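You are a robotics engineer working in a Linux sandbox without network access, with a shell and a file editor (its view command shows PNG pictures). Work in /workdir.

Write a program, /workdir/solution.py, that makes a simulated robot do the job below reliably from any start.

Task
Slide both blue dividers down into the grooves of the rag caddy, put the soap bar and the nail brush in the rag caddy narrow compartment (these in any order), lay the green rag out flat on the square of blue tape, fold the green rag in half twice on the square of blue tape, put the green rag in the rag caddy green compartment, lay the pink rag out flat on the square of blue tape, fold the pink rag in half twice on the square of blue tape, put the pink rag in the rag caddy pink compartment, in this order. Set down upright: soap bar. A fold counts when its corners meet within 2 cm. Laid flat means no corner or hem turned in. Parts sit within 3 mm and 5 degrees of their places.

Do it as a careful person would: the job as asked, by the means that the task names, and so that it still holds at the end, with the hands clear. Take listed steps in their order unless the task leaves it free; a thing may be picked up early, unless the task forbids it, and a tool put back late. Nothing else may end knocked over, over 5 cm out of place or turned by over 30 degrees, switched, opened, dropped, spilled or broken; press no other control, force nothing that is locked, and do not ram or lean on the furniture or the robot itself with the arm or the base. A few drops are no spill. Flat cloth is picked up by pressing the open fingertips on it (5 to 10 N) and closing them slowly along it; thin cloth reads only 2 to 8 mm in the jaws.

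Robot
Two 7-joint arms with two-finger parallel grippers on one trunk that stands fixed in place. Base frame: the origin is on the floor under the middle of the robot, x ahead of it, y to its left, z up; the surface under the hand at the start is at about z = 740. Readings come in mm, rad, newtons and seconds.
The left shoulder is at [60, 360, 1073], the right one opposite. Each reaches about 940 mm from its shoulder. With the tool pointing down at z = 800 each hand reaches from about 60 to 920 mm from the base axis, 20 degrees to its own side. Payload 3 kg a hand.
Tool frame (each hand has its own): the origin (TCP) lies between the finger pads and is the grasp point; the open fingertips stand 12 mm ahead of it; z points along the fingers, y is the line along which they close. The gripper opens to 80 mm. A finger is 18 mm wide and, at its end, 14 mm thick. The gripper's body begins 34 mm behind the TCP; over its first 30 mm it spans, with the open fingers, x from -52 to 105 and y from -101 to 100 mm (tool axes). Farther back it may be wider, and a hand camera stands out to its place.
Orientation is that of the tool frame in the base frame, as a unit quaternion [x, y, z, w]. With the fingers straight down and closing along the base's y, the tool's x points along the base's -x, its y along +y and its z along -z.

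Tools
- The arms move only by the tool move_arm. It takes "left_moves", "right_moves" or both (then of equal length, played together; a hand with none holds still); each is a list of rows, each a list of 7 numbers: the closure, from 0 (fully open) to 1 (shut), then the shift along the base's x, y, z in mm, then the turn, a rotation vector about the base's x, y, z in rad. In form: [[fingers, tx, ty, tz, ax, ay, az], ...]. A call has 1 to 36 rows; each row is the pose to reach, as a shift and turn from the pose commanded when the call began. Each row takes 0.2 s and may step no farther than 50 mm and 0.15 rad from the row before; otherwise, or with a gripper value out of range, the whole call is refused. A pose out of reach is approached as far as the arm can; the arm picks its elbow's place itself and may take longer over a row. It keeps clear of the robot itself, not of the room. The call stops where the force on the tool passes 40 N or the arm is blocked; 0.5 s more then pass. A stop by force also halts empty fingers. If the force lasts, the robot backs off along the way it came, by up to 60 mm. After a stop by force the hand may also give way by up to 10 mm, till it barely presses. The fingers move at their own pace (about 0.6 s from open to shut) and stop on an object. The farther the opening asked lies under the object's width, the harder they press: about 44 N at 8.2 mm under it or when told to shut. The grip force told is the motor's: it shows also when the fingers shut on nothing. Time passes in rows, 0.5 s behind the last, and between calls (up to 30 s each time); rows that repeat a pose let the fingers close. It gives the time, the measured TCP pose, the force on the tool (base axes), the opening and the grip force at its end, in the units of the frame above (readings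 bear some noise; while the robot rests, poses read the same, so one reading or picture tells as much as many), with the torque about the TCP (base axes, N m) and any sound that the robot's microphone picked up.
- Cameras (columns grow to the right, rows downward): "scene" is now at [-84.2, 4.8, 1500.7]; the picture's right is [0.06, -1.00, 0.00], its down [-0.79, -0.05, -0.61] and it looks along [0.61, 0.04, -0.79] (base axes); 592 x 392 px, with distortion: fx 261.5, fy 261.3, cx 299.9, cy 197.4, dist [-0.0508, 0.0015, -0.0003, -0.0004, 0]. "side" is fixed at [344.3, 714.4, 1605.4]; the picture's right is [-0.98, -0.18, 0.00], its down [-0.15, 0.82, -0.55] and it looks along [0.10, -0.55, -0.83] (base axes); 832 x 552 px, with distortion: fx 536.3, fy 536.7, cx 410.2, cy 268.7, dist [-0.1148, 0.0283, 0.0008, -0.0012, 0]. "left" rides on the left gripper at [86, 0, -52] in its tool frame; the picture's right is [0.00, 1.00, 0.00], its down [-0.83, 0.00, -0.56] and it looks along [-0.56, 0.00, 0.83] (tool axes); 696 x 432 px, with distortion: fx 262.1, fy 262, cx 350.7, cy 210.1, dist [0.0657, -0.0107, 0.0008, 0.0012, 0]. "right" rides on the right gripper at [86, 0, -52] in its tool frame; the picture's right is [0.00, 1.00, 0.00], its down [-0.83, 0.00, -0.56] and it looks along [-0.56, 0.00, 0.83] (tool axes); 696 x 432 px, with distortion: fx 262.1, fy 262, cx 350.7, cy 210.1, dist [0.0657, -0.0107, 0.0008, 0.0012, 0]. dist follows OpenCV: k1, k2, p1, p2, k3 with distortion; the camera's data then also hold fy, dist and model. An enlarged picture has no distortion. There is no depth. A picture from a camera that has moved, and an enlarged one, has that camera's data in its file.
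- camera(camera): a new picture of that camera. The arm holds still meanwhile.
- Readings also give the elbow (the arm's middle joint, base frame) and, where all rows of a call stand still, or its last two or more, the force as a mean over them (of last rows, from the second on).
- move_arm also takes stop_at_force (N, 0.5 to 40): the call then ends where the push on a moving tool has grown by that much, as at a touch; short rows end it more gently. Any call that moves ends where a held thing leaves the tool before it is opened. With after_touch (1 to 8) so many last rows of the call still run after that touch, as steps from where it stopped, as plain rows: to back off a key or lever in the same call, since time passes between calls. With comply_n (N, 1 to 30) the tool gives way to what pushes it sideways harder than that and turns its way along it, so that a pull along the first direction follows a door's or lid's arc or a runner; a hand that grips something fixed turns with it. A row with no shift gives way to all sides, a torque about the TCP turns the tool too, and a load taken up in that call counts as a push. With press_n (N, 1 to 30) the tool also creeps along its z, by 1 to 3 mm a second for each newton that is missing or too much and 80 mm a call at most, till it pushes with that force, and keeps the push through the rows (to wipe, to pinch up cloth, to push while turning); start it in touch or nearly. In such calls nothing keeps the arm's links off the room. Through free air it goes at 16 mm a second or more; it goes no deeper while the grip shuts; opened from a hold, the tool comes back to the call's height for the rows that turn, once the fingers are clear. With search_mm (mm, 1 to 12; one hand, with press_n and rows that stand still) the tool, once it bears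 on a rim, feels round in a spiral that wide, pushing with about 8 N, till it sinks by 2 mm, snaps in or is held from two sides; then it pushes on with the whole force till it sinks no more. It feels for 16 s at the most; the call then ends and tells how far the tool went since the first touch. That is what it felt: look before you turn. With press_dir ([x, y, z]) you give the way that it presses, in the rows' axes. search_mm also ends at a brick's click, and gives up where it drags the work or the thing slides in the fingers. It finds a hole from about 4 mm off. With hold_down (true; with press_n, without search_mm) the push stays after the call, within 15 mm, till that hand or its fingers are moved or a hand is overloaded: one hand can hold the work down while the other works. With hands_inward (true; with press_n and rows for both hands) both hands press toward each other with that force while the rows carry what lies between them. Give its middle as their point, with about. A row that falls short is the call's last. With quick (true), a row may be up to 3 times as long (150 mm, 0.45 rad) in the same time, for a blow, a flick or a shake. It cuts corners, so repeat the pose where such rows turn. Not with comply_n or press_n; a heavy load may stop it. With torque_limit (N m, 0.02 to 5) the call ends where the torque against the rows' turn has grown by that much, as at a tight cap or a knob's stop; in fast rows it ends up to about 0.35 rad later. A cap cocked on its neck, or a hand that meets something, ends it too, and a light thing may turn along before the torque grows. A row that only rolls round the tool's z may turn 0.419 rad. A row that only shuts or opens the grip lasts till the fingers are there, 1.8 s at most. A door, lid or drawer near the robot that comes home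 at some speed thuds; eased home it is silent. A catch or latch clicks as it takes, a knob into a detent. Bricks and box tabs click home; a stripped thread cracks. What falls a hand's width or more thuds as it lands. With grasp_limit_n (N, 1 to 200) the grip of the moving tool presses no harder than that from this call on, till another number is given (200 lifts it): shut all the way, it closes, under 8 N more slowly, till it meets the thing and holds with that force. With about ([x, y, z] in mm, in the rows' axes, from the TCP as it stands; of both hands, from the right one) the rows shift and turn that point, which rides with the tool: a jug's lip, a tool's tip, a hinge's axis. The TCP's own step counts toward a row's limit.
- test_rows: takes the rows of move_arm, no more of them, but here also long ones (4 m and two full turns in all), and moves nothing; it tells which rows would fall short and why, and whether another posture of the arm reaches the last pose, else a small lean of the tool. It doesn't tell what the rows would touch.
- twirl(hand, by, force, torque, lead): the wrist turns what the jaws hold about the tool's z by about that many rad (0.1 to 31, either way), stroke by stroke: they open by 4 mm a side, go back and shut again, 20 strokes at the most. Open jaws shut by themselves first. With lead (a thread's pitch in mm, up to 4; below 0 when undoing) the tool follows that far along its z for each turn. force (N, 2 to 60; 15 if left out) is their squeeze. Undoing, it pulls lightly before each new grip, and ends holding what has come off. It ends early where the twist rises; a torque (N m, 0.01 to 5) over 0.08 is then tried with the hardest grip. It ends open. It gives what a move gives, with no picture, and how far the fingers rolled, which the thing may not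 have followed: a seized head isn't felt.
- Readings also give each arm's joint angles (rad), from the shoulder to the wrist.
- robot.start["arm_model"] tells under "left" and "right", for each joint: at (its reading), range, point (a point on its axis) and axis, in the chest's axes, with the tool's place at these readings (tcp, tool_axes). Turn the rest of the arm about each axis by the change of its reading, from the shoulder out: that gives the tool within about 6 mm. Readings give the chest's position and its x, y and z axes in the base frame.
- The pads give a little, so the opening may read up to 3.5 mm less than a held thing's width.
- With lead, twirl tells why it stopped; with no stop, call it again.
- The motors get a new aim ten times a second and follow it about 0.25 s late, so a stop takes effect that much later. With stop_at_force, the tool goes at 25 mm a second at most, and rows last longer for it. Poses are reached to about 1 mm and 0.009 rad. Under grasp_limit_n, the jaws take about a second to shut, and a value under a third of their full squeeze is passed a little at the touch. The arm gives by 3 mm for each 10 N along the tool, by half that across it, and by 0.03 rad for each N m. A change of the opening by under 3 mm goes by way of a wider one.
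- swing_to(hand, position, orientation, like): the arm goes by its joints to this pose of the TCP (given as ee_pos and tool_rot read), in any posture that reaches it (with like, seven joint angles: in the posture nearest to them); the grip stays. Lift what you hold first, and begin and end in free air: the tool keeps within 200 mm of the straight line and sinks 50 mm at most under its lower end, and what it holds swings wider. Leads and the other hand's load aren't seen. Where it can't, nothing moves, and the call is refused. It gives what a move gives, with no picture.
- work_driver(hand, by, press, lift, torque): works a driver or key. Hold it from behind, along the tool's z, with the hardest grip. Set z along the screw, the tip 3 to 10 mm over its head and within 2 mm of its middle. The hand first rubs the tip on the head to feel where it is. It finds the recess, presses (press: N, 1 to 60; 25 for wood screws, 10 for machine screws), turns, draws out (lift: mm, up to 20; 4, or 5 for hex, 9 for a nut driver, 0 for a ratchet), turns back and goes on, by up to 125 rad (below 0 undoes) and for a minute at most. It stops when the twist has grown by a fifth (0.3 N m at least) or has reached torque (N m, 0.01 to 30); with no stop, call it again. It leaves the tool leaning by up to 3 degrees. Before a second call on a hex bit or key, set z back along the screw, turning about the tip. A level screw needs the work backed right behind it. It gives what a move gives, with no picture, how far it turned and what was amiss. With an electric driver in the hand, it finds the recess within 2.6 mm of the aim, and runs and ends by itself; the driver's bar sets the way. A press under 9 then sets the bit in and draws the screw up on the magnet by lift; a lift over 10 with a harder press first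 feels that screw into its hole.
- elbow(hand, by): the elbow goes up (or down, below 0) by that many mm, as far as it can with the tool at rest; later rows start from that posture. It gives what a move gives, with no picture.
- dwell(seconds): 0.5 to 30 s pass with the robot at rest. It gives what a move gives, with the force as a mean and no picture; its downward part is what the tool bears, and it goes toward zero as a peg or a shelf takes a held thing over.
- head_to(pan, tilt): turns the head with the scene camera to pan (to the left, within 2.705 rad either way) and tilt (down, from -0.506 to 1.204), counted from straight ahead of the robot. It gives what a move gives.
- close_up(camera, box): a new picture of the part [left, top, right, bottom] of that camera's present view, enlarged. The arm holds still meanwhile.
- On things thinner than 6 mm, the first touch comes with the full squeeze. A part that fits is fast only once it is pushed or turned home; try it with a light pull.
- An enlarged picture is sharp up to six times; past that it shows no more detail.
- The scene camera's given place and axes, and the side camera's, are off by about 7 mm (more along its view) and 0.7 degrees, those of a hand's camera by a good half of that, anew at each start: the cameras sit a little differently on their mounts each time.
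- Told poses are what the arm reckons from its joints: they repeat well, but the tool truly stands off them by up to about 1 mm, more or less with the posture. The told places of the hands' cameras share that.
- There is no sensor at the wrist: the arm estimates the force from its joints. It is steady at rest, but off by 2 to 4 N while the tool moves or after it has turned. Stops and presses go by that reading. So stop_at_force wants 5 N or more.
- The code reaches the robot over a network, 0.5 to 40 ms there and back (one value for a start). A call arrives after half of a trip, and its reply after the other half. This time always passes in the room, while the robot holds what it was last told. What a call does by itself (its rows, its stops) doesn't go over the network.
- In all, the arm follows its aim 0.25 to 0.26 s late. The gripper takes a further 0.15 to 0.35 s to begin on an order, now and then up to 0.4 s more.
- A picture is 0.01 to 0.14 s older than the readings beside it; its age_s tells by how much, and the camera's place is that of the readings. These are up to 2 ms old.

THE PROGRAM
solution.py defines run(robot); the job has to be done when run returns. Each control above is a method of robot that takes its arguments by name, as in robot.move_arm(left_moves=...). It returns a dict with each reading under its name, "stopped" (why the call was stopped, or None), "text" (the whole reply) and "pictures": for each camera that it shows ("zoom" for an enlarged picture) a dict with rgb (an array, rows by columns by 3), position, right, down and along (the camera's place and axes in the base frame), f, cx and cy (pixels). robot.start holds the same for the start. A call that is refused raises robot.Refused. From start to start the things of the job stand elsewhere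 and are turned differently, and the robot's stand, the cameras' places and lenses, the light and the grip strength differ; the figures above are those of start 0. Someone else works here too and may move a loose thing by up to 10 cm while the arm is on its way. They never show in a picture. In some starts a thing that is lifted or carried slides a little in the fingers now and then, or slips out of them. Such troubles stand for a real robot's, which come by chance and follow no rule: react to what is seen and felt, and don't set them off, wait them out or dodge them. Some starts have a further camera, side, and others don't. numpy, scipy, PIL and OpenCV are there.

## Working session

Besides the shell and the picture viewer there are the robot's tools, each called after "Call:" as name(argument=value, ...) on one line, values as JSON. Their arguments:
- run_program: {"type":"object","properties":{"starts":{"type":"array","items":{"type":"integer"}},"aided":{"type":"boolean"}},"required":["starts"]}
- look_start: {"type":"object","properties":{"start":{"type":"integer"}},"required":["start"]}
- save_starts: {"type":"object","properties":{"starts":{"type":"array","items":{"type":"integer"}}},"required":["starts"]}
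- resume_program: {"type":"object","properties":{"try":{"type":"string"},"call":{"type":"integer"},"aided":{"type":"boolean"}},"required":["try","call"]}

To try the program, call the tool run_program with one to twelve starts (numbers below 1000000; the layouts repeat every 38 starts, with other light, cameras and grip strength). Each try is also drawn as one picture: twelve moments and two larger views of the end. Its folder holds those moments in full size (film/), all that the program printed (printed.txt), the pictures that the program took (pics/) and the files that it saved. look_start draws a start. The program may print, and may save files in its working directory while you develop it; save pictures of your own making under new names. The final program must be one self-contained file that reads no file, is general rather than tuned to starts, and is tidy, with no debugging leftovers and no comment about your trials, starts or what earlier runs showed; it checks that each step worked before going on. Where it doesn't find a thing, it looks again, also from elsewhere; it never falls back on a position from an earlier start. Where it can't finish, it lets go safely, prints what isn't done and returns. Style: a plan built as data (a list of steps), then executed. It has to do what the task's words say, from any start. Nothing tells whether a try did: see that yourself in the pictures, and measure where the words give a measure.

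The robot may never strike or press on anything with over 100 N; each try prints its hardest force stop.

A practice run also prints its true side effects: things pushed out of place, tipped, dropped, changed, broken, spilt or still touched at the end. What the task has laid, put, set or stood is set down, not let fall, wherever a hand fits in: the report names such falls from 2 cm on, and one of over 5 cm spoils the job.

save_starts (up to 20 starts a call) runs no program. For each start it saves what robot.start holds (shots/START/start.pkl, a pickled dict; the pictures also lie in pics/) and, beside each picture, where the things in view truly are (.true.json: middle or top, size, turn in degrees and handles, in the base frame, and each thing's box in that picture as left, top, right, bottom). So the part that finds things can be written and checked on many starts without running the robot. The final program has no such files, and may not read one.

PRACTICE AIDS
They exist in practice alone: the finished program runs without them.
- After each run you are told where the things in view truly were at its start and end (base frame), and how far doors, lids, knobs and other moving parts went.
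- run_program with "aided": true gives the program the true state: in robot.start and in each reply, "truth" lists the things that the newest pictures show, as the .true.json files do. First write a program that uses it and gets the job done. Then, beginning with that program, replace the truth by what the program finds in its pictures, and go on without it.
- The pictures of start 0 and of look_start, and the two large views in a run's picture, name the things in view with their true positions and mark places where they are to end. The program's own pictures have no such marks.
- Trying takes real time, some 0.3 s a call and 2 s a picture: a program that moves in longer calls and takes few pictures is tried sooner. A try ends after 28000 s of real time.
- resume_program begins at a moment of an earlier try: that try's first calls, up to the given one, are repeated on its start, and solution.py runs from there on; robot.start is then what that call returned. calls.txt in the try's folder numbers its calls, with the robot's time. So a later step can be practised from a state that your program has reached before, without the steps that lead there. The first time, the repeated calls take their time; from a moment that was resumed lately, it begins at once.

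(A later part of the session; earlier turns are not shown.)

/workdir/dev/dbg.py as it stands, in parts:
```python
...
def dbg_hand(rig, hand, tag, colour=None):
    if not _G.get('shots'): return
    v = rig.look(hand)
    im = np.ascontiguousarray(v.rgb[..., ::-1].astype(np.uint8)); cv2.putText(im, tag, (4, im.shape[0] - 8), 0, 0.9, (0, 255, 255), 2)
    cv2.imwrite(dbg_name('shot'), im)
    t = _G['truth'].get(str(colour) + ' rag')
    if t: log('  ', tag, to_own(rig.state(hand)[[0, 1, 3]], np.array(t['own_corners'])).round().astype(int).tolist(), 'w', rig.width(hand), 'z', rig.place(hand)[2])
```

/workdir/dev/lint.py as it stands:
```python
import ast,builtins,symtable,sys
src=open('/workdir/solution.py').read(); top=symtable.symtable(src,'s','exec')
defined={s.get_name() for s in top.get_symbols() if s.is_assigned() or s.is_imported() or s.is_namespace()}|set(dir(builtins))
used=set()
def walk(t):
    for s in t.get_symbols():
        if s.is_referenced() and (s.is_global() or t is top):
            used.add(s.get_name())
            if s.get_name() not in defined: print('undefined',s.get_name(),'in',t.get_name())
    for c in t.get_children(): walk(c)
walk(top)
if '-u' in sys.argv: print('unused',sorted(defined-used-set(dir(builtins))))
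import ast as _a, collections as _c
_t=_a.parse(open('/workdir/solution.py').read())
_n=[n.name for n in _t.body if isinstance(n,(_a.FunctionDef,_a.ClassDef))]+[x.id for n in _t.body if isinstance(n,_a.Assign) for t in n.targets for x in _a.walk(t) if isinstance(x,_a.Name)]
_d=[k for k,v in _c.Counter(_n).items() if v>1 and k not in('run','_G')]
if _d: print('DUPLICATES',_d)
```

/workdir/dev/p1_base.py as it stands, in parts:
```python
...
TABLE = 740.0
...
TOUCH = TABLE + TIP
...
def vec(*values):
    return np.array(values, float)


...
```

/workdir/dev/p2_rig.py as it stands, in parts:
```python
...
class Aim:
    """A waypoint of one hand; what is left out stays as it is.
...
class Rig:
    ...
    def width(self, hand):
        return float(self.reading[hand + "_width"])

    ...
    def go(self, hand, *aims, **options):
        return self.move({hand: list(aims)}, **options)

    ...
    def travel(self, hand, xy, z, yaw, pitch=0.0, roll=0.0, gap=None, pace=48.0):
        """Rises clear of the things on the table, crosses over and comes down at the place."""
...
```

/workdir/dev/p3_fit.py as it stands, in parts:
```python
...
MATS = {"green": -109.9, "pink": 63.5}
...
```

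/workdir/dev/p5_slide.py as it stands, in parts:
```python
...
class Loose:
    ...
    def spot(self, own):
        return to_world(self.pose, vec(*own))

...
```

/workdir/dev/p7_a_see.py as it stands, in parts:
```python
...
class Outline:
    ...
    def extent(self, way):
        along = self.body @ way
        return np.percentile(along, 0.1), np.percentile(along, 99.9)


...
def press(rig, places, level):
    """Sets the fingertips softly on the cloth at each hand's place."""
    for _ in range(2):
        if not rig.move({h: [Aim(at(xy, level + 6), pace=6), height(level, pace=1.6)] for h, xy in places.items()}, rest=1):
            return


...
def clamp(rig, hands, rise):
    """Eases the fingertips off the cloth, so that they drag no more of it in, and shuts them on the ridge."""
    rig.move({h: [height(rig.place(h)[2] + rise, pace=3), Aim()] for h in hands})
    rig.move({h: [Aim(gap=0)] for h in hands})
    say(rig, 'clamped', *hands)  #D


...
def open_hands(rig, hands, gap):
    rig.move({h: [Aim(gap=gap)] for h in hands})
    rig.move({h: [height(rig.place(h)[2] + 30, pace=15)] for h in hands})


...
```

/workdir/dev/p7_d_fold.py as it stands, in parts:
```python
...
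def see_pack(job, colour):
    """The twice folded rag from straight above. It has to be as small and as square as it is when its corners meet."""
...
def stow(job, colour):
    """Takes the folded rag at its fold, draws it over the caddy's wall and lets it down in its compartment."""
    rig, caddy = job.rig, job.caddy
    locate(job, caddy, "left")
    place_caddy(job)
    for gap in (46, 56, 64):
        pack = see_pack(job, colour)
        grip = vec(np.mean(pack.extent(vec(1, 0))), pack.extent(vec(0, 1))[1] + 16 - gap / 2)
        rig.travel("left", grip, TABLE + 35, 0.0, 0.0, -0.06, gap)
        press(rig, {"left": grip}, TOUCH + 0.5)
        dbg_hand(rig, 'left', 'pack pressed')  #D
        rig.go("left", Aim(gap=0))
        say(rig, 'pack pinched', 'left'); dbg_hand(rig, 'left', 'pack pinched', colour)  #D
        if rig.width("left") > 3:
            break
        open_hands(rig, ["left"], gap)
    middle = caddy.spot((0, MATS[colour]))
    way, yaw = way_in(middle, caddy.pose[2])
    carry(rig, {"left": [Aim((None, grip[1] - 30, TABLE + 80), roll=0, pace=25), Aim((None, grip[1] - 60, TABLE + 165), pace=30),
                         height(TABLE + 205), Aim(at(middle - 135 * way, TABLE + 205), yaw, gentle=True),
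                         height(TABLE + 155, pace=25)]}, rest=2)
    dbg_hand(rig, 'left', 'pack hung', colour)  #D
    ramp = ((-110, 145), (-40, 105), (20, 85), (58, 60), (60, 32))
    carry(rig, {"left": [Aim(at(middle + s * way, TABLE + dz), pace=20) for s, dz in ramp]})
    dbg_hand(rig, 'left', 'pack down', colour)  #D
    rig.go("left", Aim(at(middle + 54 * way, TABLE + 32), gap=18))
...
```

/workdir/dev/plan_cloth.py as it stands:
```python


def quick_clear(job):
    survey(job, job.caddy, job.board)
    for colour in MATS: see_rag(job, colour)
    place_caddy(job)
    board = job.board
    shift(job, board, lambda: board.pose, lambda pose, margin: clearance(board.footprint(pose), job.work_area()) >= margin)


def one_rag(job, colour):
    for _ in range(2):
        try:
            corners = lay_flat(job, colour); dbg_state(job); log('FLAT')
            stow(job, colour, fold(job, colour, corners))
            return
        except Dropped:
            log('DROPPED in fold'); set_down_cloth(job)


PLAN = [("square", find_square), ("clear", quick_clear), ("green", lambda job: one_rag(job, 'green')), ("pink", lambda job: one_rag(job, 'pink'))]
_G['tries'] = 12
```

```bash
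cd /workdir; cat dev/p9_plan.py dev/p9_run.py dev/plan_full.py; cat dev/p7_c_flat.py
```

```text
# ---------------------------------------------------------------- the plan

# If a step fails, the work is taken up again back steps before it, till the step has had its tries.
Step = collections.namedtuple("Step", "title action arguments back tries", defaults=((), 0, 2))


def take_stock(job):
    survey(job, job.caddy, job.board)
    for colour in MATS:
        sight_rag(job, colour)


def make_plan(job):
    plan = [
        Step("find the square of tape", find_square),
        Step("find the caddy, the board and the rags", take_stock),
        Step("slide the caddy clear of the square", place_caddy),
        Step("bring the board within reach", fetch_board),
        Step("measure the caddy", learn_caddy),
        Step("slide the first divider into its grooves", install, (job.dividers[0], seat_divider, GROOVES[0])),
        Step("slide the second divider into its grooves", install, (job.dividers[1], seat_divider, GROOVES[1])),
        Step("put the nail brush in the narrow compartment", install, (job.brush, stand_brush, -22.0)),
        Step("stand the soap bar in the narrow compartment", install, (job.soap, stand_soap, 33.0)),
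    ]
    for colour in ("green", "pink"):
        plan += [
            Step(f"lay the {colour} rag out flat", lay_flat, (colour,)),
            Step(f"fold the {colour} rag in half", fold_once, (colour,), 1, 6),
            Step(f"fold the {colour} rag in half again", fold_again, (colour,), 2, 6),
            Step(f"put the {colour} rag in its compartment", stow, (colour,), 3, 4),
        ]
    return plan + [Step("slide the board and the caddy back", put_back)]


def let_go(job, step):
    """Sets down whatever the hands hold after a step has failed, and takes them away."""
    if step.action in (lay_flat, fold_once, fold_again, stow):
        set_down_cloth(job)
        job.rags.pop(step.arguments[0], None)
    elif step.action is install:
        empty_hands(job)
    else:
        open_hands(job.rig, HANDS, 80)
    job.rig.park()


def attempt(job, action, *arguments):
    """Runs an action. Returns what went wrong, or None."""
    try:
        action(job, *arguments)
    except Dropped:
        log('SETBACK', action.__name__, job.rig.width('left'), job.rig.width('right'))  #D
        return "the thing slipped, or did not come to lie as it should"
    except Exception as error:
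        import traceback; log('TROUBLE' if isinstance(error, Trouble) else 'CRASH ' + traceback.format_exc(), error)  #D
        return str(error) or type(error).__name__
    return None


def run(robot):
    dbg_truth(robot.start)  #D
    job = Job(robot)
    _G['job'] = job  #D
    plan, failures, index = make_plan(job), collections.Counter(), 0
    while index < len(plan):
        step = plan[index]
        log('=====', step.title); dbg_state(job)  #D
        fault = attempt(job, step.action, *step.arguments)
        if fault is None:
            index += 1
            continue
        attempt(job, let_go, step)
        failures[index] += 1
        if failures[index] >= step.tries:
            print(f"Stopped at '{step.title}': {fault}.")
            print("Not done:", "; ".join(later.title for later in plan[index:-1] or plan[-1:]) + ".")
            if index < len(plan) - 1 and attempt(job, put_back):
                print(f"Also not done: {plan[-1].title}.")
            break
        index -= step.back
    job.rig.park()
    job.rig.look('scene'); log('done'); dbg_end(job)  #D
_run = run  #D
def run(robot):  #D
    try: _run(robot)  #D
    except Cap: pass  #D


# ---------------------------------------------------------------- the plan

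# If a step fails, the work is taken up again back steps before it, till the step has had its tries.
Step = collections.namedtuple("Step", "title action arguments back tries", defaults=((), 0, 2))


def take_stock(job):
    survey(job, job.caddy, job.board)
    for colour in MATS:
        sight_rag(job, colour)


def make_plan(job):
    plan = [
        Step("find the square of tape", find_square),
        Step("find the caddy, the board and the rags", take_stock),
        Step("slide the caddy clear of the square", place_caddy),
        Step("bring the board within reach", fetch_board),
        Step("measure the caddy", learn_caddy),
        Step("slide the first divider into its grooves", install, (job.dividers[0], seat_divider, GROOVES[0])),
        Step("slide the second divider into its grooves", install, (job.dividers[1], seat_divider, GROOVES[1])),
        Step("put the nail brush in the narrow compartment", install, (job.brush, stand_brush, -22.0)),
        Step("stand the soap bar in the narrow compartment", install, (job.soap, stand_soap, 33.0)),
    ]
    for colour in ("green", "pink"):
        plan += [
            Step(f"lay the {colour} rag out flat", lay_flat, (colour,)),
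            Step(f"fold the {colour} rag in half", fold_once, (colour,), 1, 6),
            Step(f"fold the {colour} rag in half again", fold_again, (colour,), 2, 6),
            Step(f"put the {colour} rag in its compartment", stow, (colour,), 3, 4),
        ]
    return plan + [Step("slide the board and the caddy back", put_back)]
_G['cap'] = 1450


# ---------------------------------------------------------------- laying a rag out flat

HEM_DEPTH = 26.0
HALF = RAG / 2


def lay(rig, end, sense, hang):
    """Lays the cloth that hangs between the hands down along x, the hands leading in the given sense up to end."""
    limit = min(SHOULDER[h][0] + math.sqrt((STRETCHED - 10) ** 2 - (rig.place(h)[1] - SHOULDER[h][1]) ** 2) for h in HANDS)
    ramp = ((-hang - 80, hang + 12, 48), (-hang + 30, hang - 38, 35), (-20, 38, 35), (0, 34, 12))
    ramp = [(min(end + sense * dx, limit), TABLE + dz, pace) for dx, dz, pace in ramp]
    carry(rig, {h: [Aim((ramp[0][0], None, TABLE + hang + 35), gentle=True)] for h in HANDS}, rest=2)
    carry(rig, {h: [Aim((x, None, z), pace=pace) for x, z, pace in ramp] for h in HANDS})


def hem_spots(outline, first, second):
    """The places inside a hem, as near to its corners as may be, at which both fingers of a hand find cloth."""
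    along, spots = unit(second.point - first.point), []
    for corner, way in ((first, 1), (second, -1)):
        edge = outline.stretch(*sorted((corner.index, corner.index + 45 * way)))
        for inset in range(17, 62, 4):
            foot = edge[np.argmin(np.abs((edge - corner.point) @ along * way - inset))]
            if outline.covers(foot + (HEM_DEPTH + 20) * left_of(along) - 6 * way * along):
                break
        spots.append(foot + HEM_DEPTH * left_of(along))
    return spots


def can_pinch(grips):
    """Whether both hands get to their grips without one of them coming under the other's arm."""
    for hand, (xy, yaw) in grips.items():
        arm = np.linspace(SHOULDER[hand], xy, 30)
        if np.linalg.norm(arm - grips[OTHER[hand]][0], axis=1).min() < 125:
            return False
        if not reaches(hand, xy, 272, STRETCHED) or wrist_room(hand, xy, yaw) < 0.2:
            return False
    return True


def choose_hem(job, outline, held):
    """The best hem to lift the rag by, as its corners, the grips and the sense along x in which to lay it; or None.

    The hem that was held last, when laying in the sense held, is left to hang free this time."""
    choices = []
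    for (flaw, first, second), sense in itertools.product(outline.hems(), (-1, 1)):
        slant = wrap(bearing(sense * (second.point - first.point)) - QUARTER)
        grips = {h: (xy, facing(h) + slant) for h, xy in zip(HANDS, hem_spots(outline, first, second)[::-sense])}
        if flaw < 5.6 and abs(slant) < 1.75 and can_pinch(grips) and (sense != held or abs(slant) > 0.45):
            cost = flaw + 0.6 * abs(slant) + 0.5 * sense + job.chance.uniform(0, 0.6)
            choices.append((cost, (first.point, second.point), grips, sense))
    return min(choices, key=lambda choice: choice[0])[1:] if choices else None


def relay(job, hem, grips, sense):
    """Lifts the rag by the corners of a hem and lays it on the square or, in the sense 1, first beyond it."""
    rig = job.rig
    log('relay sense', sense, {h: (g[0], round(g[1], 2)) for h, g in grips.items()})  #D
    pinch(rig, grips, 32)
    left, right = (grips[hand][0] for hand in HANDS)
    across = unit(left - right)
    middle = right + across * ((np.mean(hem, axis=0) - right) @ across)
    offsets = {h: vec(0, (grips[h][0] - middle) @ across) for h in HANDS}
    x, y = job.station()
    start = np.r_[middle, wrap(bearing(across) - QUARTER)]
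    goal = vec(x + 130, y, 0) if sense < 0 else vec(470, max(y, -70), 0)
    shares = ((0.0, 50, 20), (0.25, 150, 35), (0.5, 240, 40), (0.75, 295, 40), (1.0, 305, 40))
    poses = [(start + share * (goal - start), dz, pace) for share, dz, pace in shares]
    carry(rig, {h: [Aim(at(to_world(p, offsets[h]), TABLE + dz), facing(h) + p[2], pace=pace) for p, dz, pace in poses]
                for h in HANDS}, rest=3)
    slack = RAG - 4 - norm(hem[1] - hem[0])
    if slack > 4:
        rig.move({h: [Aim(rig.place(h) + (0, SIGN[h] * slack / 2, 0), pace=1.2)] for h in HANDS}, stop_at_force=6)
        say(rig, f'stretched {slack:.0f} span {norm(rig.place("left") - rig.place("right")) - norm(left - right):.0f}')  #D
    dbg_side(rig, at(goal, TABLE + 305))  #D
    down = x - HALF + 42 if sense < 0 else 668
    lay(rig, down - 22 * sense, sense, RAG - 16)
    spread_hem(rig, down, sense)


def spread_hem(rig, down, sense):
    """Sets the held hem down backward, so that its flap is not tucked under, draws the rag taut and opens the pinch out."""
    ramp = ((-34, 9), (-4, 9), (0, 6))
    rig.move({h: [Aim((down + dx * sense, None, TOUCH + dz), pace=7) for dx, dz in ramp] for h in HANDS}, rest=1)
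    press(rig, {h: (down, rig.place(h)[1]) for h in HANDS}, TOUCH)
    say(rig, 'down')  #D
    rig.move({h: [Aim((down + 16 * sense, None, None), gap=32, rows=4), Aim((down + 21 * sense, None, None), pace=4)]
              for h in HANDS}, rest=1)
    open_hands(rig, HANDS, 32)


def open_corners(outline):
    """The four corners, counterclockwise from the near left one, if the rag lies open and fairly straight."""
    corners = outline.corners()
    if len(corners) < 4 or outline.area < 0.88 * RAG ** 2:
        return None
    corners = [max(corners, key=lambda corner: corner.point @ way) for way in ((-1, 1), (-1, -1), (1, -1), (1, 1))]
    whole = min(norm(a.point - b.point) for a, b in diagonals_of(corners)) > DIAGONAL - 36
    return corners if whole and abs(rag_pose(corners)[2]) < 0.35 else None


def rag_pose(corners):
    points = np.array([corner.point for corner in corners])
    return np.r_[points.mean(axis=0), wrap(bearing(points[0] + points[3] - points[1] - points[2]) - QUARTER)]


def on_square(job, corners):
    own = to_own(job.square, np.array([corner.point for corner in corners]))
    return abs(rag_pose(corners)[2]) < 0.12 and np.abs(own).max() < TAPE_OUTER - 8


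def draw_to_square(job, corners):
    """Draws the open rag onto the square, with fingertips on its two leading corners."""
    rig, pose, goal = job.rig, rag_pose(corners), np.r_[job.station(), 0]
    lead = 1 if pose[0] < goal[0] else -1
    own = {h: to_own(pose, corner.point) - (24 * lead, 17 * SIGN[h])
           for h, corner in zip(HANDS, corners[:1:-1] if lead > 0 else corners)}
    spots = {h: to_world(pose, own[h]) for h in HANDS}
    hover(rig, {h: (spots[h], facing(h) + pose[2]) for h in HANDS}, 6)
    press(rig, spots, TOUCH - 0.5)
    poses = (goal + (0.35 * (pose[0] - goal[0]), 0, 0), goal)
    rig.move({h: [Aim(at(to_world(p, own[h]), TOUCH - 0.5), facing(h), pace=10) for p in poses] for h in HANDS}, rest=1)
    say(rig, 'drawn')  #D
    rig.move({h: [height(TOUCH + 25, pace=15)] for h in HANDS})


def diagonals_of(corners):
    """The ends of the diagonals, the left one first; the shorter diagonal comes first."""
    return sorted([(corners[0], corners[2]), (corners[3], corners[1])], key=lambda ends: norm(ends[0].point - ends[1].point))


def unevenness(outline, corners):
    """By how much the rag misses being flat and square; up to 1 it has no corner or hem turned in."""
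    pairs = list(zip(corners, corners[1:] + corners[:1]))
    short, long = (norm(a.point - b.point) for a, b in diagonals_of(corners))
    measures = (max(corner.flaw for corner in corners), max(outline.bow(*pair) for pair in pairs) / 9,
                (RAG - min(norm(a.point - b.point) for a, b in pairs)) / 7, (1 - outline.area / RAG ** 2) / 0.03,
                (DIAGONAL - short) / 7, (long - short) / 5.5)
    log('diagonals', round(short, 1), round(long, 1), 'measures', np.round(measures, 1), 'flaws', np.round([c.flaw for c in corners], 1))  #D
    return max(measures)


def stroke(rig, ends, insets, pulls, levels):
    """Sets a fingertip inside each end of a diagonal and slides them outward; all but rig go by left and right."""
    way = unit(ends[0].point - ends[1].point)
    spots = {h: end.point - SIGN[h] * inset * way for h, end, inset in zip(HANDS, ends, insets)}
    hover(rig, {h: (spots[h], facing(h)) for h in HANDS}, 6)
    press(rig, spots, max(levels))
    rig.move({h: [height(level), Aim((*(spots[h] + SIGN[h] * pull * way), None), pace=3)]
              for h, pull, level in zip(HANDS, pulls, levels)}, rest=1)
    rig.move({h: [height(TOUCH + 25, pace=15)] for h in HANDS})


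def smooth(rig, corners):
    """Draws out the ends of the rag's shorter diagonal, which takes out skew and ridges."""
    ends = diagonals_of(corners)[0]
    pull = np.clip((DIAGONAL - norm(ends[0].point - ends[1].point)) / 2 + 1, 3, 14)
    stroke(rig, ends, (24, 24), (pull, pull), (TOUCH, TOUCH))


def wipe_corner(rig, corners):
    """Wipes the worst corner outward, while the other hand holds the opposite one down, to turn its tip back out."""
    worst = max(corners, key=lambda corner: corner.flaw)
    ends = next(ends for ends in diagonals_of(corners) if any(end is worst for end in ends))
    log('wipe corner', worst.point)  #D
    stroke(rig, ends, *zip(*[(50, 56, TOUCH + 1) if end is worst else (28, 0, TOUCH - 1.5) for end in ends]))


def make_room(job):
    """Makes sure that the caddy and the board are out of the rags' way."""
    survey(job, job.caddy, job.board)
    place_caddy(job)
    clear_board(job)


def lay_flat(job, colour):
    """Works on the rag till it lies flat and square on the tape: opens it, lays it by a hem, and smooths it."""
    make_room(job)
    held, best, stale, strokes, ease = 0, 0.0, 0, 0, 1.0
    for _ in range(45):
        outline = see_rag(job, colour)
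        corners, share = open_corners(outline), outline.area / RAG ** 2
        dbg_outline(outline, colour, corners, outline.hems())  #D
        try:
            if corners and on_square(job, corners) and unevenness(outline, corners) <= ease:
                job.outline = outline
                return
            if corners and share > (0.95 if stale < 3 else 0.88) and strokes < 6:
                strokes, ease = strokes + 1, min(ease + 0.04, 1.6)
                if not on_square(job, corners):
                    draw_to_square(job, corners)
                elif max(corner.flaw for corner in corners) > ease and strokes % 2 == 0:
                    wipe_corner(job.rig, corners)
                else:
                    smooth(job.rig, corners)
            else:
                stale = stale + 3 if strokes == 6 else 0 if share > best + 0.04 else stale + 1
                strokes, best = 0, max(best, share)
                choice = share > 0.46 and stale < (6 if share > 0.85 else 2) and choose_hem(job, outline, held)
                if choice:
                    relay(job, *choice)
                    held = choice[2]
                else:
                    best = 0.0
                    open_in_air(job, outline, colour)
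                    held = 1
            job.rags[colour] = job.work_area()
        except Dropped:
            log('DROPPED', job.rig.width('left'), job.rig.width('right'))  #D
            recover_rag(job, colour)
            make_room(job)
    raise Trouble(f"the {colour} rag does not come to lie flat")


def recover_rag(job, colour):
    """Empties the hands after a mishap, and finds the rag anew."""
    set_down_cloth(job)
    job.rags.pop(colour, None)
    see_rag(job, colour)
```

View /tmp/m.png

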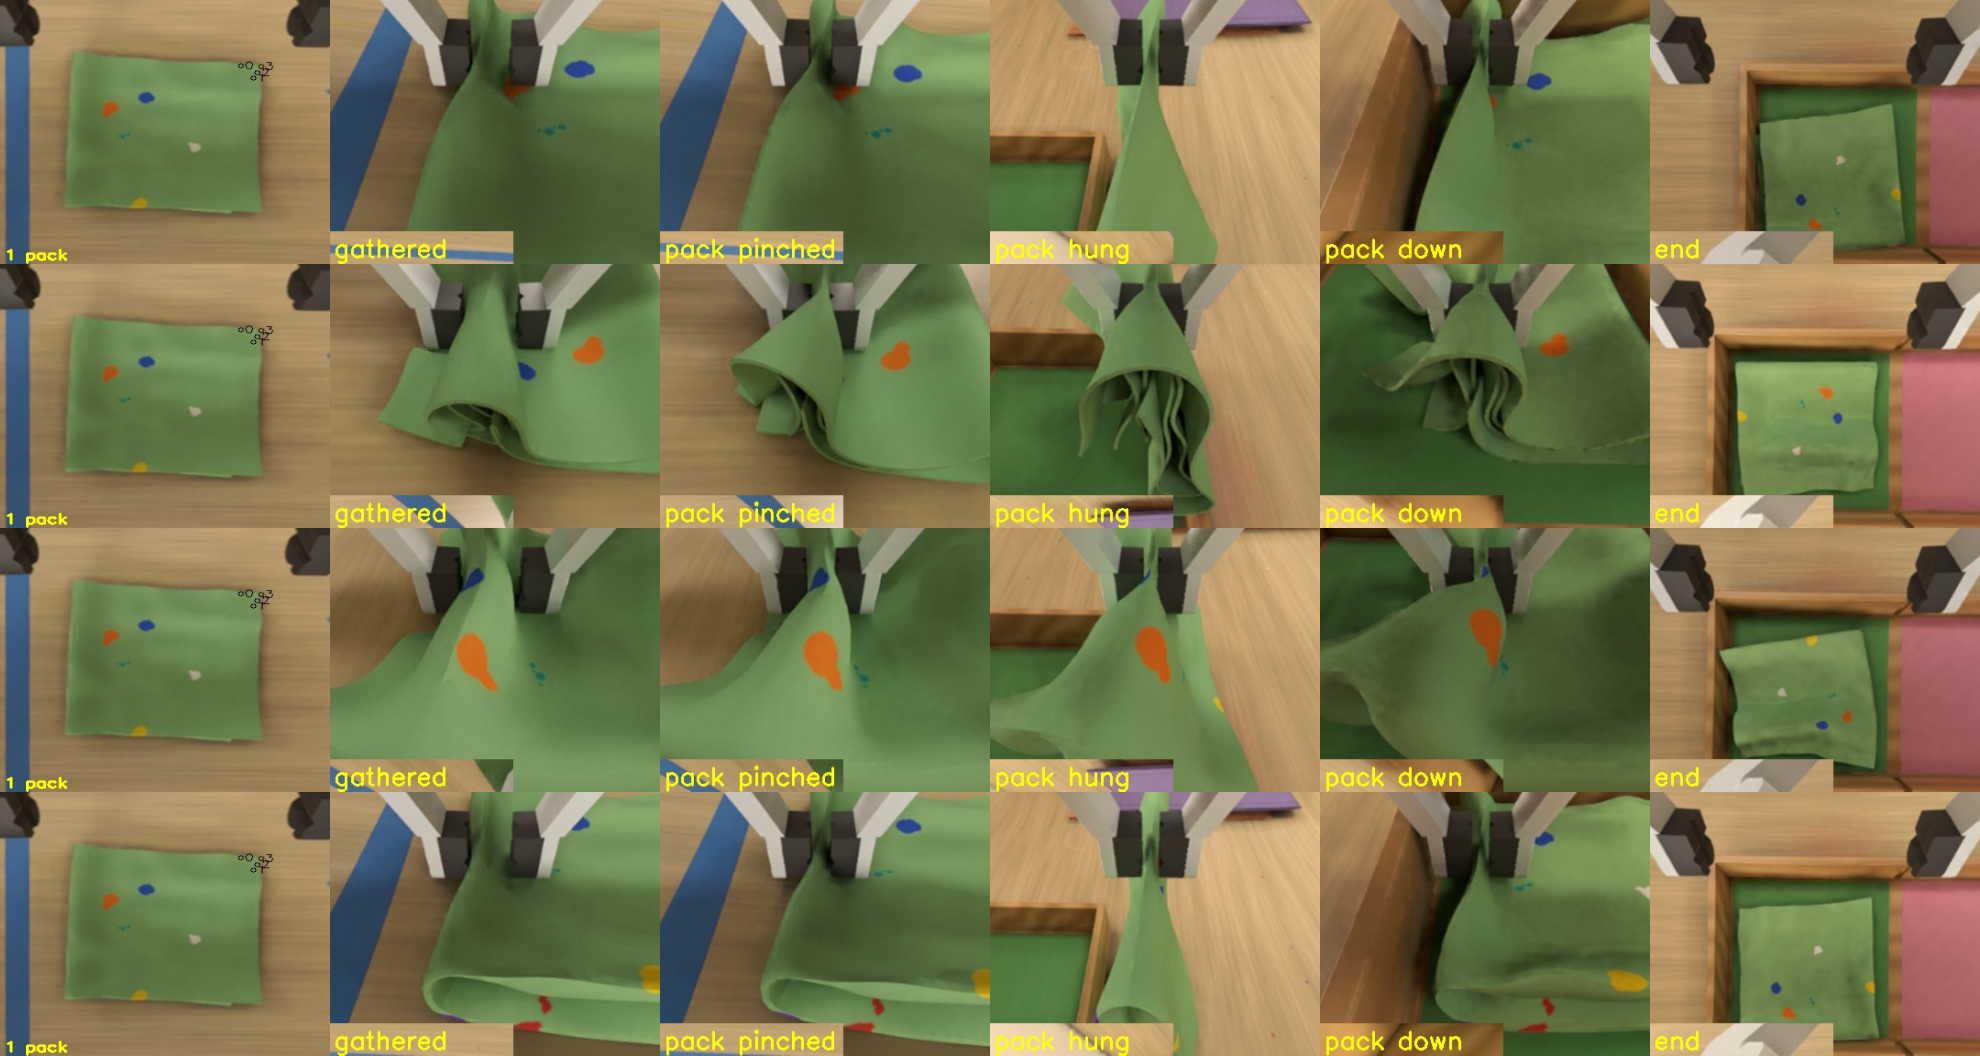

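```bash
cd /workdir/dev; python3 - <<'E'
import re
s=open('p7_d_fold.py').read()
old=s[s.index("    for gap in (46, 56, 64):\n"):s.index("    middle = caddy.spot((0, MATS[colour]))\n    way, yaw = way_in")]
new='''    for gap in (40, 48, 56):
        pack = see_pack(job, colour)
        grip = vec(np.mean(pack.extent(vec(1, 0))), pack.extent(vec(0, 1))[1] + 14 - gap / 2)
        rig.travel("left", grip, TABLE + 35, 0.0, 0.0, -0.06, gap)
        press(rig, {"left": grip}, TOUCH + 2)
        rig.go("left", Aim(gap=16))
        clamp(rig, ["left"], 2)
        dbg_hand(rig, 'left', 'pack pinched', colour)  #D
        if rig.width("left") > 3:
            break
        open_hands(rig, ["left"], gap)
'''
s=s.replace(old,new); open('p7_d_fold.py','w').write(s)
E
nproc; for d in ../runs/043_*; do echo $d $(stat -c '%y' $d/calls.txt | cut -c12-19) $(ls -tr --time-style=+%T -l $d/pics | sed -n 2p | awk '{print $6}') $(tail -1 $d/calls.txt); done; stat -c '%y %n' ../runs/042_*/calls.txt | tail -2; grep -n "def " dbg.py; cat b.sh build.py
```

```text
2
../runs/043_start38 00:00:00 00:00:00 751 1450.9 s move_arm
../runs/043_start39 00:00:00 00:00:00 782 1451.9 s move_arm
../runs/043_start40 00:00:00 00:00:00 762 1451.7 s move_arm
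../runs/043_start42 00:00:00 00:00:00 790 1450.2 s move_arm
../runs/043_start43 00:00:00 00:00:00 697 1454.4 s move_arm
../runs/043_start45 00:00:00 00:00:00 754 1454.5 s move_arm
../runs/043_start47 00:00:00 00:00:00 752 1452.3 s move_arm
../runs/043_start48 00:00:00 00:00:00 760 1452.7 s move_arm
../runs/043_start50 00:00:00 00:00:00 761 1453.9 s move_arm
../runs/043_start52 00:00:00 00:00:00 746 1451.2 s move_arm
../runs/043_start55 00:00:00 00:00:00 740 1451.0 s move_arm
../runs/043_start56 00:00:00 00:00:00 797 1450.4 s move_arm
1970-01-01 00:00:00.000000000 +0000 ../runs/042_start7/calls.txt
1970-01-01 00:00:00.000000000 +0000 ../runs/042_start9/calls.txt
8:def log(*a):
11:def dbg_reply(rig, control, reply):
21:def dbg_truth(reply):
27:def tpose(name):
30:def dbg_pose(tag, name, *poses):
33:def dbg_box(tag, name, placed):
37:def say(rig, tag, *hands):
39:def true_rag(colour):
45:def dbg_top(top, tag, lines=(), dots=(), colour=None):
47:    def px(P):
57:def keep(views, tag, **more):
61:def dbg_state(job):
67:def dbg_name(tag, ext='jpg'):
70:def dbg_outline(o, colour, corners, hems):
77:def dbg_scan(profiles, fit, colour):
95:def dbg_took(rig, free, colour, before, profile, goal, miss):
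100:def dbg_side(rig, middle):
103:def dbg_corner(colour, before, after):
106:def dbg_spread(tag, colour, pose=None, own=(0, 0)):
112:def dbg_strip(o, colour, pose, own, sides):
120:def dbg_pack(o, colour):
126:def dbg_drop(job, hold):
143:def dbg_found(part, placed, strength, sights):
156:def dbg_end(job):
158:def dbg_tips(rig, tag, colour, pose):
165:def dbg_hand(rig, hand, tag, colour=None):
#!/bin/bash
cd /workdir/dev; python3 build.py p1_base.py dbg.py p2_rig.py p3_fit.py p4_cal.py p5_slide.py p6_parts.py p6_recover.py $(ls p7_*.py p8_*.py 2>/dev/null) ${1:-p9_plan.py} p9_run.py
import sys,re
final='--final' in sys.argv
files=[a for a in sys.argv[1:] if not a.startswith('--')]
s=''.join(open('/workdir/dev/'+f).read() for f in files)
if final: s=''.join(l for l in s.splitlines(True) if not l.rstrip().endswith('#D'))
open('/workdir/solution.py','w').write(s)
compile(s,'solution.py','exec')
print(len(s.splitlines()),'lines')
```

```bash
cd /workdir/dev; cat p7_b_hang.py; sed -n 1,60p dbg.py
```

```text
# ---------------------------------------------------------------- a hanging rag

HANG_Z = TABLE + 560
DIAGONAL = RAG * math.sqrt(2)


def hang_spot(holder):
    return vec(520, SIGN[holder] * 45, HANG_Z)


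def watching(holder, level):
    """The free hand's aim at which its camera looks at the hanging rag from the given height."""
    free = OTHER[holder]
    return Aim(at(hang_spot(holder)[:2] + (0, SIGN[free] * 250), level + 61), facing(free), -1.2, 0, 80)


class Profile:
    """The hanging rag as the free hand sees it, drawn on an upright plane through the holding hand."""

    def __init__(self, rig, holder, colour):
        view = rig.look(OTHER[holder])
        state = rig.state(holder)
        self.pose, self.eye = state[[0, 1, 3]], view.place
        self.across = left_of(unit(state[:2] - view.place[:2]))
        self.offsets, self.levels = np.arange(-170, 170, 1.0), state[2] + np.arange(-390, -90, 1.0)
        plane = np.dstack([np.broadcast_to(self.point(self.offsets), (len(self.levels), len(self.offsets), 2)),
                           np.broadcast_to(self.levels[:, None], (len(self.levels), len(self.offsets)))])
        self.rgb = view.sample(view.project(plane))
        tint = view.tint(cv2.GaussianBlur(self.rgb, (0, 0), 0.8))
        labels, _ = ndimage.label(ndimage.binary_closing(has_colour(tint, colour), iterations=2))
        under_hand = labels[-45:, 110:-110]
        if np.count_nonzero(under_hand) < 300:
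            raise Dropped
        self.mask = labels == np.bincount(under_hand[under_hand > 0]).argmax()
        rows, columns = np.nonzero(self.mask)
        self.tip = at(self.point(self.offsets[columns[rows < rows[0] + 3]].mean()), self.levels[rows[0]])
        self.truth = _G['truth'].get(colour + ' rag')  #D

    def point(self, offsets):
        return self.pose[:2] + np.multiply.outer(offsets, self.across)

    def flatten(self, own):
        """Where places in the holding hand's frame show on the plane, as offset and height."""
        ways = to_world(self.pose, own) - self.eye
        ahead = unit(self.pose[:2] - self.eye[:2])
        shown = self.eye + ways * (norm(self.pose[:2] - self.eye[:2]) / (ways[..., :2] @ ahead))[..., None]
        return np.stack([(shown[..., :2] - self.pose[:2]) @ self.across, shown[..., 2]], -1)

    def tip_miss(self, own):
        return vec((self.tip[:2] - self.pose[:2]) @ self.across, self.tip[2]) - self.flatten(own)


def scan(rig, holder, colour):
    """Turns the hanging rag before the free hand's camera. Gives its profiles and its lowest tip's own place."""
    free = OTHER[holder]
    rig.go(free, watching(holder, HANG_Z - 320), rest=1)
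    level = Profile(rig, holder, colour).tip[2] + 35
    yaw = rig.state(holder)[3]
    step = math.copysign(0.52, middle_yaw(holder, hang_spot(holder)) - yaw)
    profiles = []
    for k in range(6):
        carry(rig, {holder: [Aim(hang_spot(holder), yaw + k * step, rows=8, gentle=True)],
                    free: [watching(holder, level)]}, rest=2)
        profiles.append(Profile(rig, holder, colour))
    fit = optimize.least_squares(lambda own: np.concatenate([p.tip_miss(own) for p in profiles]),
                                 vec(0, 0, level - 35), loss="soft_l1", f_scale=3.0)
    dbg_scan(profiles, fit, colour)  #D
    return profiles, fit.x


def section(profiles, tip, above):
    """The places that the rag's level cut, so far above its tip, covers in all profiles."""
    steps = np.arange(-90, 90.1, 1.5)
    cells = np.array([tip + (x, y, above) for x in steps for y in steps])
    outside = np.zeros(len(cells))
    for profile in profiles:
        miss = np.clip(profile.tip_miss(tip), -12, 12)
        shown = profile.flatten(cells) + miss
        row = np.clip(int(profile.flatten(tip + (0, 0, above))[1] + miss[1] - profile.levels[0]), 0, len(profile.levels) - 1)
        runs, _ = ndimage.label(profile.mask[row])
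        if runs.any():
            nearest = np.argmin(np.where(runs > 0, np.abs(profile.offsets - profile.flatten(tip)[0] - miss[0]), np.inf))
            run = profile.offsets[runs == runs[nearest]]
            outside = np.maximum(outside, np.maximum(run[0] - shown[:, 0], shown[:, 0] - run[-1]))
    return cells[outside <= outside.min() + 1.5, :2]


def hems_of(cut):
    """The two ends of a cut through the hanging corner, each with the way in which the cloth runs out there."""
    hull = cv2.convexHull(cut.astype(np.float32))[:, 0].astype(float)
    a, b = max(itertools.product(hull, hull), key=lambda pair: norm(pair[0] - pair[1]))
    bulge = (hull - a) @ left_of(unit(b - a))
    spine = (a + b) / 2 + left_of(unit(b - a)) * (bulge.max() + bulge.min())
    return [(end, unit(end - spine)) for end in (a, b)]


def hem_bites(profiles, tip):
    """Places on the hems above the lowest tip that lie well off the line from the holding hand down to that tip."""
    for above in (56, 76, 96):
        axis = tip[:2] * (1 - above / (HANG_Z - tip[2]))
        ends = hems_of(section(profiles, tip, above))
        widest = max(norm(end - axis) for end, _ in ends)
        if widest >= 38:
            break
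    log('   bite above', above, 'offsets', [round(norm(end - axis)) for end, _ in ends])  #D
    return [(at(end - 14 * way, tip[2] + above), way) for end, way in ends if norm(end - axis) >= min(widest, 38)]


def take_hanging(rig, holder, colour, tip, bites, gap, pitch):
    """The free hand takes the rag at one of the bites, each an own place and the own way from which to come."""
    free, spot = OTHER[holder], hang_spot(holder)
    now = rig.state(holder)[3]
    choices = [(easy_yaw(holder, spot, SIGN[free] * QUARTER - bearing(way), 2 * math.pi), own) for own, way in bites]
    yaw, own = max(choices, key=lambda c: 30 * min(wrist_room(holder, spot, c[0]), 0.4) - abs(c[0] - now))
    yaw += np.sign(now - yaw) * max(0.25 - wrist_room(holder, spot, yaw), 0)
    carry(rig, {holder: [Aim(spot, yaw, rows=12, gentle=True)]}, rest=6)
    profile = Profile(rig, holder, colour)
    miss = np.clip(profile.tip_miss(tip), -10, 10)
    goal = to_world(profile.pose, own) + at(miss[0] * profile.across, miss[1])
    back = attitude(facing(free), pitch, 0)[:, 2]
    rig.go(free, Aim(goal - 85 * back, facing(free), pitch, 0, gap), rest=1)
    rig.go(free, Aim(goal, pace=15), rest=1)
    before = rig.look(free)  #D
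    rig.go(free, Aim(gap=0))
    dbg_took(rig, free, colour, before, profile, goal, miss)  #D
    if holds_cloth(rig, free):
        return True
    rig.go(free, Aim(gap=gap))
    rig.go(free, Aim(goal - 120 * back, pace=25))
    return False


def hand_over(rig, holder):
    """Both hands hold the rag; the lower one rises to be the holder, while the other brings its end down and lets go."""
    taker = OTHER[holder]
    length = norm(rig.place(holder) - rig.place(taker))
    top, side = hang_spot(taker), vec(0, SIGN[taker], 0)
    middle = vec(top[0], 0, HANG_Z - length / 2)
    half = min(max(0.4 * length, 85), length / 2 - 8)
    carry(rig, {holder: [Aim(middle - 0.7 * half * side + (0, 0, 0.7 * half), facing(holder), -0.3, 0, pace=30),
                         Aim(middle - half * side, pitch=-0.7, pace=30),
                         Aim(top - 35 * side - (0, 0, length - 25), pitch=-1.5, pace=30)],
                taker: [Aim(middle + 0.7 * half * side - (0, 0, 0.7 * half), pitch=-1.2, pace=30),
                        Aim(middle + half * side, pitch=-0.7, pace=30), Aim(top, pitch=0, pace=30)]})
    rig.go(holder, Aim(gap=80))
    rig.go(holder, Aim(rig.place(holder) - 60 * side - (0, 0, 30), pace=20), watching(taker, HANG_Z - 320))
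    rig.call("dwell", seconds=5)
    return taker


def tip_grips(outline, inset):
    """Places to pinch along the outline, each with its merit and the way across which the fingers close.

    A rag that is drawn out long lies doubled along that line, so it is taken at a hem far off the line, by its top layer."""
    a, b = max(itertools.combinations(outline.hull, 2), key=lambda pair: norm(pair[0] - pair[1]))
    bends = outline.bends(24)
    for index in range(0, len(outline.edge), 3):
        tip, squareness = outline.edge[index], min(bends[index], 2.6 - bends[index], 1.2)
        if norm(a - b) > RAG + 40:
            way = unit(np.subtract(*outline.stretch(index + 4, index + 22)[[-1, 0]]))
            yield abs((tip - a) @ left_of(unit(b - a))) + 40 * squareness, tip + inset * way + 29 * left_of(way), way
        else:
            way = unit(outline.body[np.linalg.norm(outline.body - tip, axis=1) < 45].mean(axis=0) - tip)
            yield 0.3 * norm(tip - outline.centre) + 60 * squareness, tip + inset * way, way


def pick_up(job, outline):
    """Takes the rag near one of its tips, a square one by choice, and lets it hang. Returns the hand that holds it."""
    rig = job.rig
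    low, high = job.bench()
    others = [p for p in job.rags.values() if p is not outline.hull] + [job.caddy.footprint(), job.board.footprint()]
    choices = []
    for (merit, xy, way), hand in itertools.product(tip_grips(outline, job.chance.uniform(22, 34)), HANDS):
        yaw = easy_yaw(hand, xy, bearing(way))
        fingers = to_world(np.r_[xy, yaw], rectangle(14, 45))
        room = min([xy[1] - low[1] - 110, high[0] - xy[0] - 80] + [clearance(fingers, other) for other in others])
        strain = max(NEAREST - reach_of(hand, xy), reach_of(hand, xy) - FARTHEST, 0)
        merit += 3 * min(room, 5) - 3 * strain - 0.05 * reach_of(hand, xy)
        choices.append((merit + job.chance.uniform(0, 20), hand, xy, yaw))
    _, hand, xy, yaw = max(choices, key=lambda choice: choice[0])
    dbg_top(outline.top, 'pick ' + hand, [outline.edge], [xy])  #D
    pinch(rig, {hand: (xy, yaw)}, 40)
    spot = hang_spot(hand)
    yaw = middle_yaw(hand, spot) + math.copysign(1.3, yaw - middle_yaw(hand, spot))
    carry(rig, {hand: [Aim(at(eased(hand, xy, 295), TABLE + 75), pace=25), Aim(at(eased(hand, xy), TABLE + 240)),
                       Aim(at((eased(hand, xy) + 2 * spot[:2]) / 3, TABLE + 350))]})
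    carry(rig, {hand: [Aim(spot, yaw, gentle=True)]}, rest=10)
    return hand


def spread_and_lay(job, holder):
    """Draws the rag out level between the hands and lays it down away from the robot."""
    rig = job.rig
    taker = OTHER[holder]
    half = norm(rig.place(holder) - rig.place(taker)) / 2
    middle, side = vec(500, max(job.station()[1], -100) + 10, HANG_Z - 190), vec(0, SIGN[taker], 0)
    slant = 0.66 * half * (side - (0, 0, 1))
    carry(rig, {holder: [Aim(middle - slant, pace=30), Aim(middle - (half - 2) * side, pace=30)],
                taker: [Aim(middle + slant, pitch=-0.9, pace=30), Aim(middle + (half - 2) * side, pitch=0, pace=30)]},
          rest=4)
    dbg_side(rig, middle)  #D
    lay(rig, 685, 1, 225)
    rig.move({h: [height(TABLE + 24, pace=8)] for h in HANDS})
    open_hands(rig, HANDS, 36)


def open_in_air(job, outline, colour):
    """Hangs the rag by a corner, takes a hem near the opposite one and lays it with two clean corners showing."""
    rig = job.rig
    holder, changes = pick_up(job, outline), 0
    for _ in range(6):
        profiles, tip = scan(rig, holder, colour)
        if HANG_Z - tip[2] > DIAGONAL - 42 - 15 * changes:
            if take_hanging(rig, holder, colour, tip, hem_bites(profiles, tip), 44, -1.57):
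                spread_and_lay(job, holder)
                return
        else:
            cut = section(profiles, tip, 17)
            way = unit(np.subtract(*[end for end, _ in hems_of(section(profiles, tip, 30))]))
            bites = [(at(cut.mean(axis=0), tip[2] + 17), side * way) for side in (-1, 1)]
            if take_hanging(rig, holder, colour, tip, bites, 64, -1.85):
                holder, changes = hand_over(rig, holder), changes + 1
    raise Dropped


import time, pickle
_log = open('log.txt', 'w')
_arms = open('arms.txt', 'w')
_G = {'n': 0, 'truth': {}, 'clock': 0, 'calls': 0}
np.set_printoptions(precision=1, suppress=True, linewidth=200)
def log(*a):
    print(f"{_G['clock']:.0f}s c{_G['calls']}", *a, file=_log, flush=True)
class Cap(BaseException): pass
def dbg_reply(rig, control, reply):
    if reply.get('clock', 0) > _G.get('cap', 1e9): log('CAP'); print('CAP'); raise Cap
    _G['calls'] += 1
    _G['clock'] = reply.get('clock', _G['clock'])
    if reply.get('stopped'): log('   STOP', reply['stopped'][8:75])
    extra = [l for l in reply['text'].split('\n') if control == 'move_arm' and not l.startswith(('clock', 'left_', 'right_', 'chest', 'head', 'left joints', 'right joints', 'stopped', 'hardest', 'stops so'))]
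    if extra: log('   TEXT', ' | '.join(extra)[:220])
    dbg_truth(reply)
    if control in ('move_arm', 'elbow', 'swing_to'):
        print(_G['calls'], control, *[f"{h[0]} {rig.place(h).round().astype(int).tolist()} e{np.round(reply[h + '_elbow']).astype(int).tolist()} s{rig.arms[h].elbow(rig.joints(h))[1]:.0f} q{rig.joints(h).round(2).tolist()}" for h in HANDS], file=_arms, flush=True)
def dbg_truth(reply):
    if reply.get('truth'):
        _G['truth'].pop('dividers', None) if any(t['name'] == 'divider' for t in reply['truth']) else None
        for t in reply['truth']:
            if t['name'] == 'divider': _G['truth'].setdefault('dividers', []).append(t)
            else: _G['truth'][t['name']] = t
def tpose(name):
    t = _G['truth'].get(name)
    return vec(*(t.get('centre') or t['top'])[:2], math.radians(t['yaw'])) if t else None
def dbg_pose(tag, name, *poses):
    t = tpose(name)
    log(tag, name, _G.get('fit'), *[np.r_[p[:2], math.degrees(p[2])] if t is None else np.r_[p[:2] - t[:2], math.degrees(wrap(p[2] - t[2]))] for p in poses])
def dbg_box(tag, name, placed):
    ts = _G['truth'].get('dividers', []) if name == 'divider' else [_G['truth'][name]] if name in _G['truth'] else []
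    t = min(ts, key=lambda t: norm(t['centre'] - placed[:3, 3])) if ts else None
    log(tag, name, _G.get('fit'), placed[:3, 3], 'tilt', round(math.degrees(math.acos(min(1, placed[2, 2]))), 1), *(['err', placed[:3, 3] - t['centre'], 'true tilt', t['tilt']] if t else []))
def say(rig, tag, *hands):
    log(tag, *[f"| {h[0]} p{rig.place(h)} y{math.degrees(rig.state(h)[3]):.1f} F{rig.force(h)} w{rig.width(h)}" for h in hands or HANDS])
def true_rag(colour):
    t = _G['truth'].get(colour + ' rag')
    if not t: return None
    c = np.array(t['own_corners'])
    log('      TRUE', colour, c.astype(int).tolist(), 'sides', np.round(np.linalg.norm(c - np.roll(c, -1, 0), axis=1)).astype(int).tolist(), 'open', t['lies_open'], 'top', t['top_z'])
    return c
def dbg_top(top, tag, lines=(), dots=(), colour=None):
    im = np.ascontiguousarray(np.clip(top.rgb * top.seen[..., None], 0, 255).astype(np.uint8)[::-1, ::-1, ::-1])
    def px(P):
        c = top.cells(np.array(P)); return np.rint(np.stack([top.seen.shape[1] - 1 - c[..., 1], top.seen.shape[0] - 1 - c[..., 0]], -1)).astype(np.int32)
    for l in lines: cv2.polylines(im, [px(l)], True, (255, 255, 255), 1)
    for d in dots: cv2.circle(im, tuple(px(d).tolist()), 4, (0, 0, 255), -1)
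    t = _G['truth'].get(str(colour) + ' rag')
    for i, c in enumerate(t['own_corners'] if t else []):
        cv2.circle(im, tuple(px(c).tolist()), 3, (0, 0, 0), 1); cv2.putText(im, str(i), tuple((px(c) + 4).tolist()), 0, 0.45, (0, 0, 0))
    _G['n'] += 1
    cv2.putText(im, f"{_G['n']} {tag}", (4, im.shape[0] - 6), 0, 0.6, (0, 255, 255), 2)
    cv2.imwrite(f"d{_G['n']:02d}_{tag.split()[0]}.jpg", im)
def keep(views, tag, **more):
    out = [dict(rgb=v.rgb.astype(np.uint8), camera=v.camera, view=dict(position=v.place, right=v.axes[0], down=v.axes[1], along=v.axes[2], f=v.focal[0], fy=v.focal[1], cx=v.centre[0], cy=v.centre[1], dist=v.dist), wood=v.wood, truth=dict(_G['truth']), **more) for v in views]
    _G['n'] += 1
    pickle.dump(out, open(f"k{_G['n']:02d}_{tag}.pkl", 'wb'))
```

```bash
cd /workdir/dev; sed -n 100,125p dbg.py; python3 - <<'E'
s=open('p9_plan.py').read()
import re
s='\n'.join(l for l in s.split('\n') if ', install, (' not in l and 'fetch_board' not in l)
open('plan_cloth.py','w').write(s+"_G['cap'] = 1100\n")
E
diff plan_cloth.py p9_plan.py | head -20; ./b.sh plan_cloth.py; python3 lint.py; grep -n "def clear_board" -A22 p5_slide.py
```

```text
def dbg_side(rig, middle):
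    v = rig.zoom('scene', box_corners(vec(10, 200, 160), middle - (0, 0, 130)))
    cv2.imwrite(dbg_name('spread'), v.rgb[..., ::-1].astype(np.uint8))
def dbg_corner(colour, before, after):
    t = _G['truth'].get(colour + ' rag')
    if t: log('   corner err scene', *[min((p - np.array(k[:2]) for k in t['own_corners']), key=norm) for p in (before, after)])
def dbg_spread(tag, colour, pose=None, own=(0, 0)):
    t = _G['truth'].get(colour + ' rag')
    if not t: return
    c = np.array(t['own_corners']); c = c if pose is None else to_own(pose, c) - (*own, TABLE)
    c = c[np.argsort(c[:, 2])]
    log(tag, colour, 'spread', np.linalg.norm(c[:, None] - c[None], axis=2).max().round(1), c.round().astype(int).tolist(), 'top', t['top_z'], 'open', t['lies_open'])
def dbg_strip(o, colour, pose, own, sides):
    t = _G['truth'].get(colour + ' rag')
    if t:
        c = to_own(pose, np.array(t['own_corners'])) - (0, sides.mean(), TABLE); c = c[np.lexsort((c[:, 2], c[:, 1] > 0))]
        log('FOLD1 miss', c[1] - c[0], c[3] - c[2], 'corners', c.round().astype(int).tolist(), 'top', t['top_z'])
    log('   strip slant', round(pose[2], 3), 'x', np.percentile(own[:, 0], (0.5, 99.5)), 'y', np.ptp(sides).round(1), 'area', round(o.area / RAG ** 2, 3))
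    dbg_top(o.top, 'strip', [], [], colour)
    pickle.dump(dict(rgb=o.top.rgb.astype(np.uint8), tint=o.top.tint.astype(np.float16), low=o.top.low, step=o.top.step, truth=t, colour=colour), open(f"d{_G['n']:02d}_strip.pkl", 'wb'))
def dbg_pack(o, colour):
    ex, ey = o.extent(vec(1, 0)), o.extent(vec(0, 1))
    dbg_spread('FOLD2', colour, vec(ex[1], ey[0], 0))
    log('   pack', np.ptp(ex).round(1), np.ptp(ey).round(1), 'area', round(o.area / RAG ** 2, 3))
    dbg_top(o.top, 'pack', [], [], colour)
    pickle.dump(dict(rgb=o.top.rgb.astype(np.uint8), tint=o.top.tint.astype(np.float16), low=o.top.low, step=o.top.step, truth=_G['truth'].get(colour + ' rag'), colour=colour), open(f"d{_G['n']:02d}_pack.pkl", 'wb'))
19a20
>         Step("bring the board within reach", fetch_board),
20a22,25
>         Step("slide the first divider into its grooves", install, (job.dividers[0], seat_divider, GROOVES[0])),
>         Step("slide the second divider into its grooves", install, (job.dividers[1], seat_divider, GROOVES[1])),
>         Step("put the nail brush in the narrow compartment", install, (job.brush, stand_brush, -22.0)),
>         Step("stand the soap bar in the narrow compartment", install, (job.soap, stand_soap, 33.0)),
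30d34
< _G['cap'] = 1100
2877 lines
320:def clear_board(job):
321-    """Slides the empty board out of the work area, as near to where it belongs as may be."""
322-    board = job.board
323-    shift(job, board, lambda: board.pose if board.home is None else board.home,
324-          lambda pose, margin: clearance(board.footprint(pose), job.work_area()) >= margin)
325-
326-
327-def put_back(job):
328-    """Returns the board and the caddy to where they stood."""
329-    moved = [thing for thing in (job.board, job.caddy) if thing.home is not None]
330-    survey(job, job.board, job.caddy)
331-    for attempt, thing in enumerate(moved + moved):
332-        def suits(pose, margin):
333-            return norm(pose[:2] - thing.home[:2]) <= 38 - margin and abs(wrap(pose[2] - thing.home[2])) < 0.3
334-
335-        try:
336-            shift(job, thing, lambda: thing.home, suits)
337-        except Trouble:
338-            if attempt >= len(moved):
339-                raise
```

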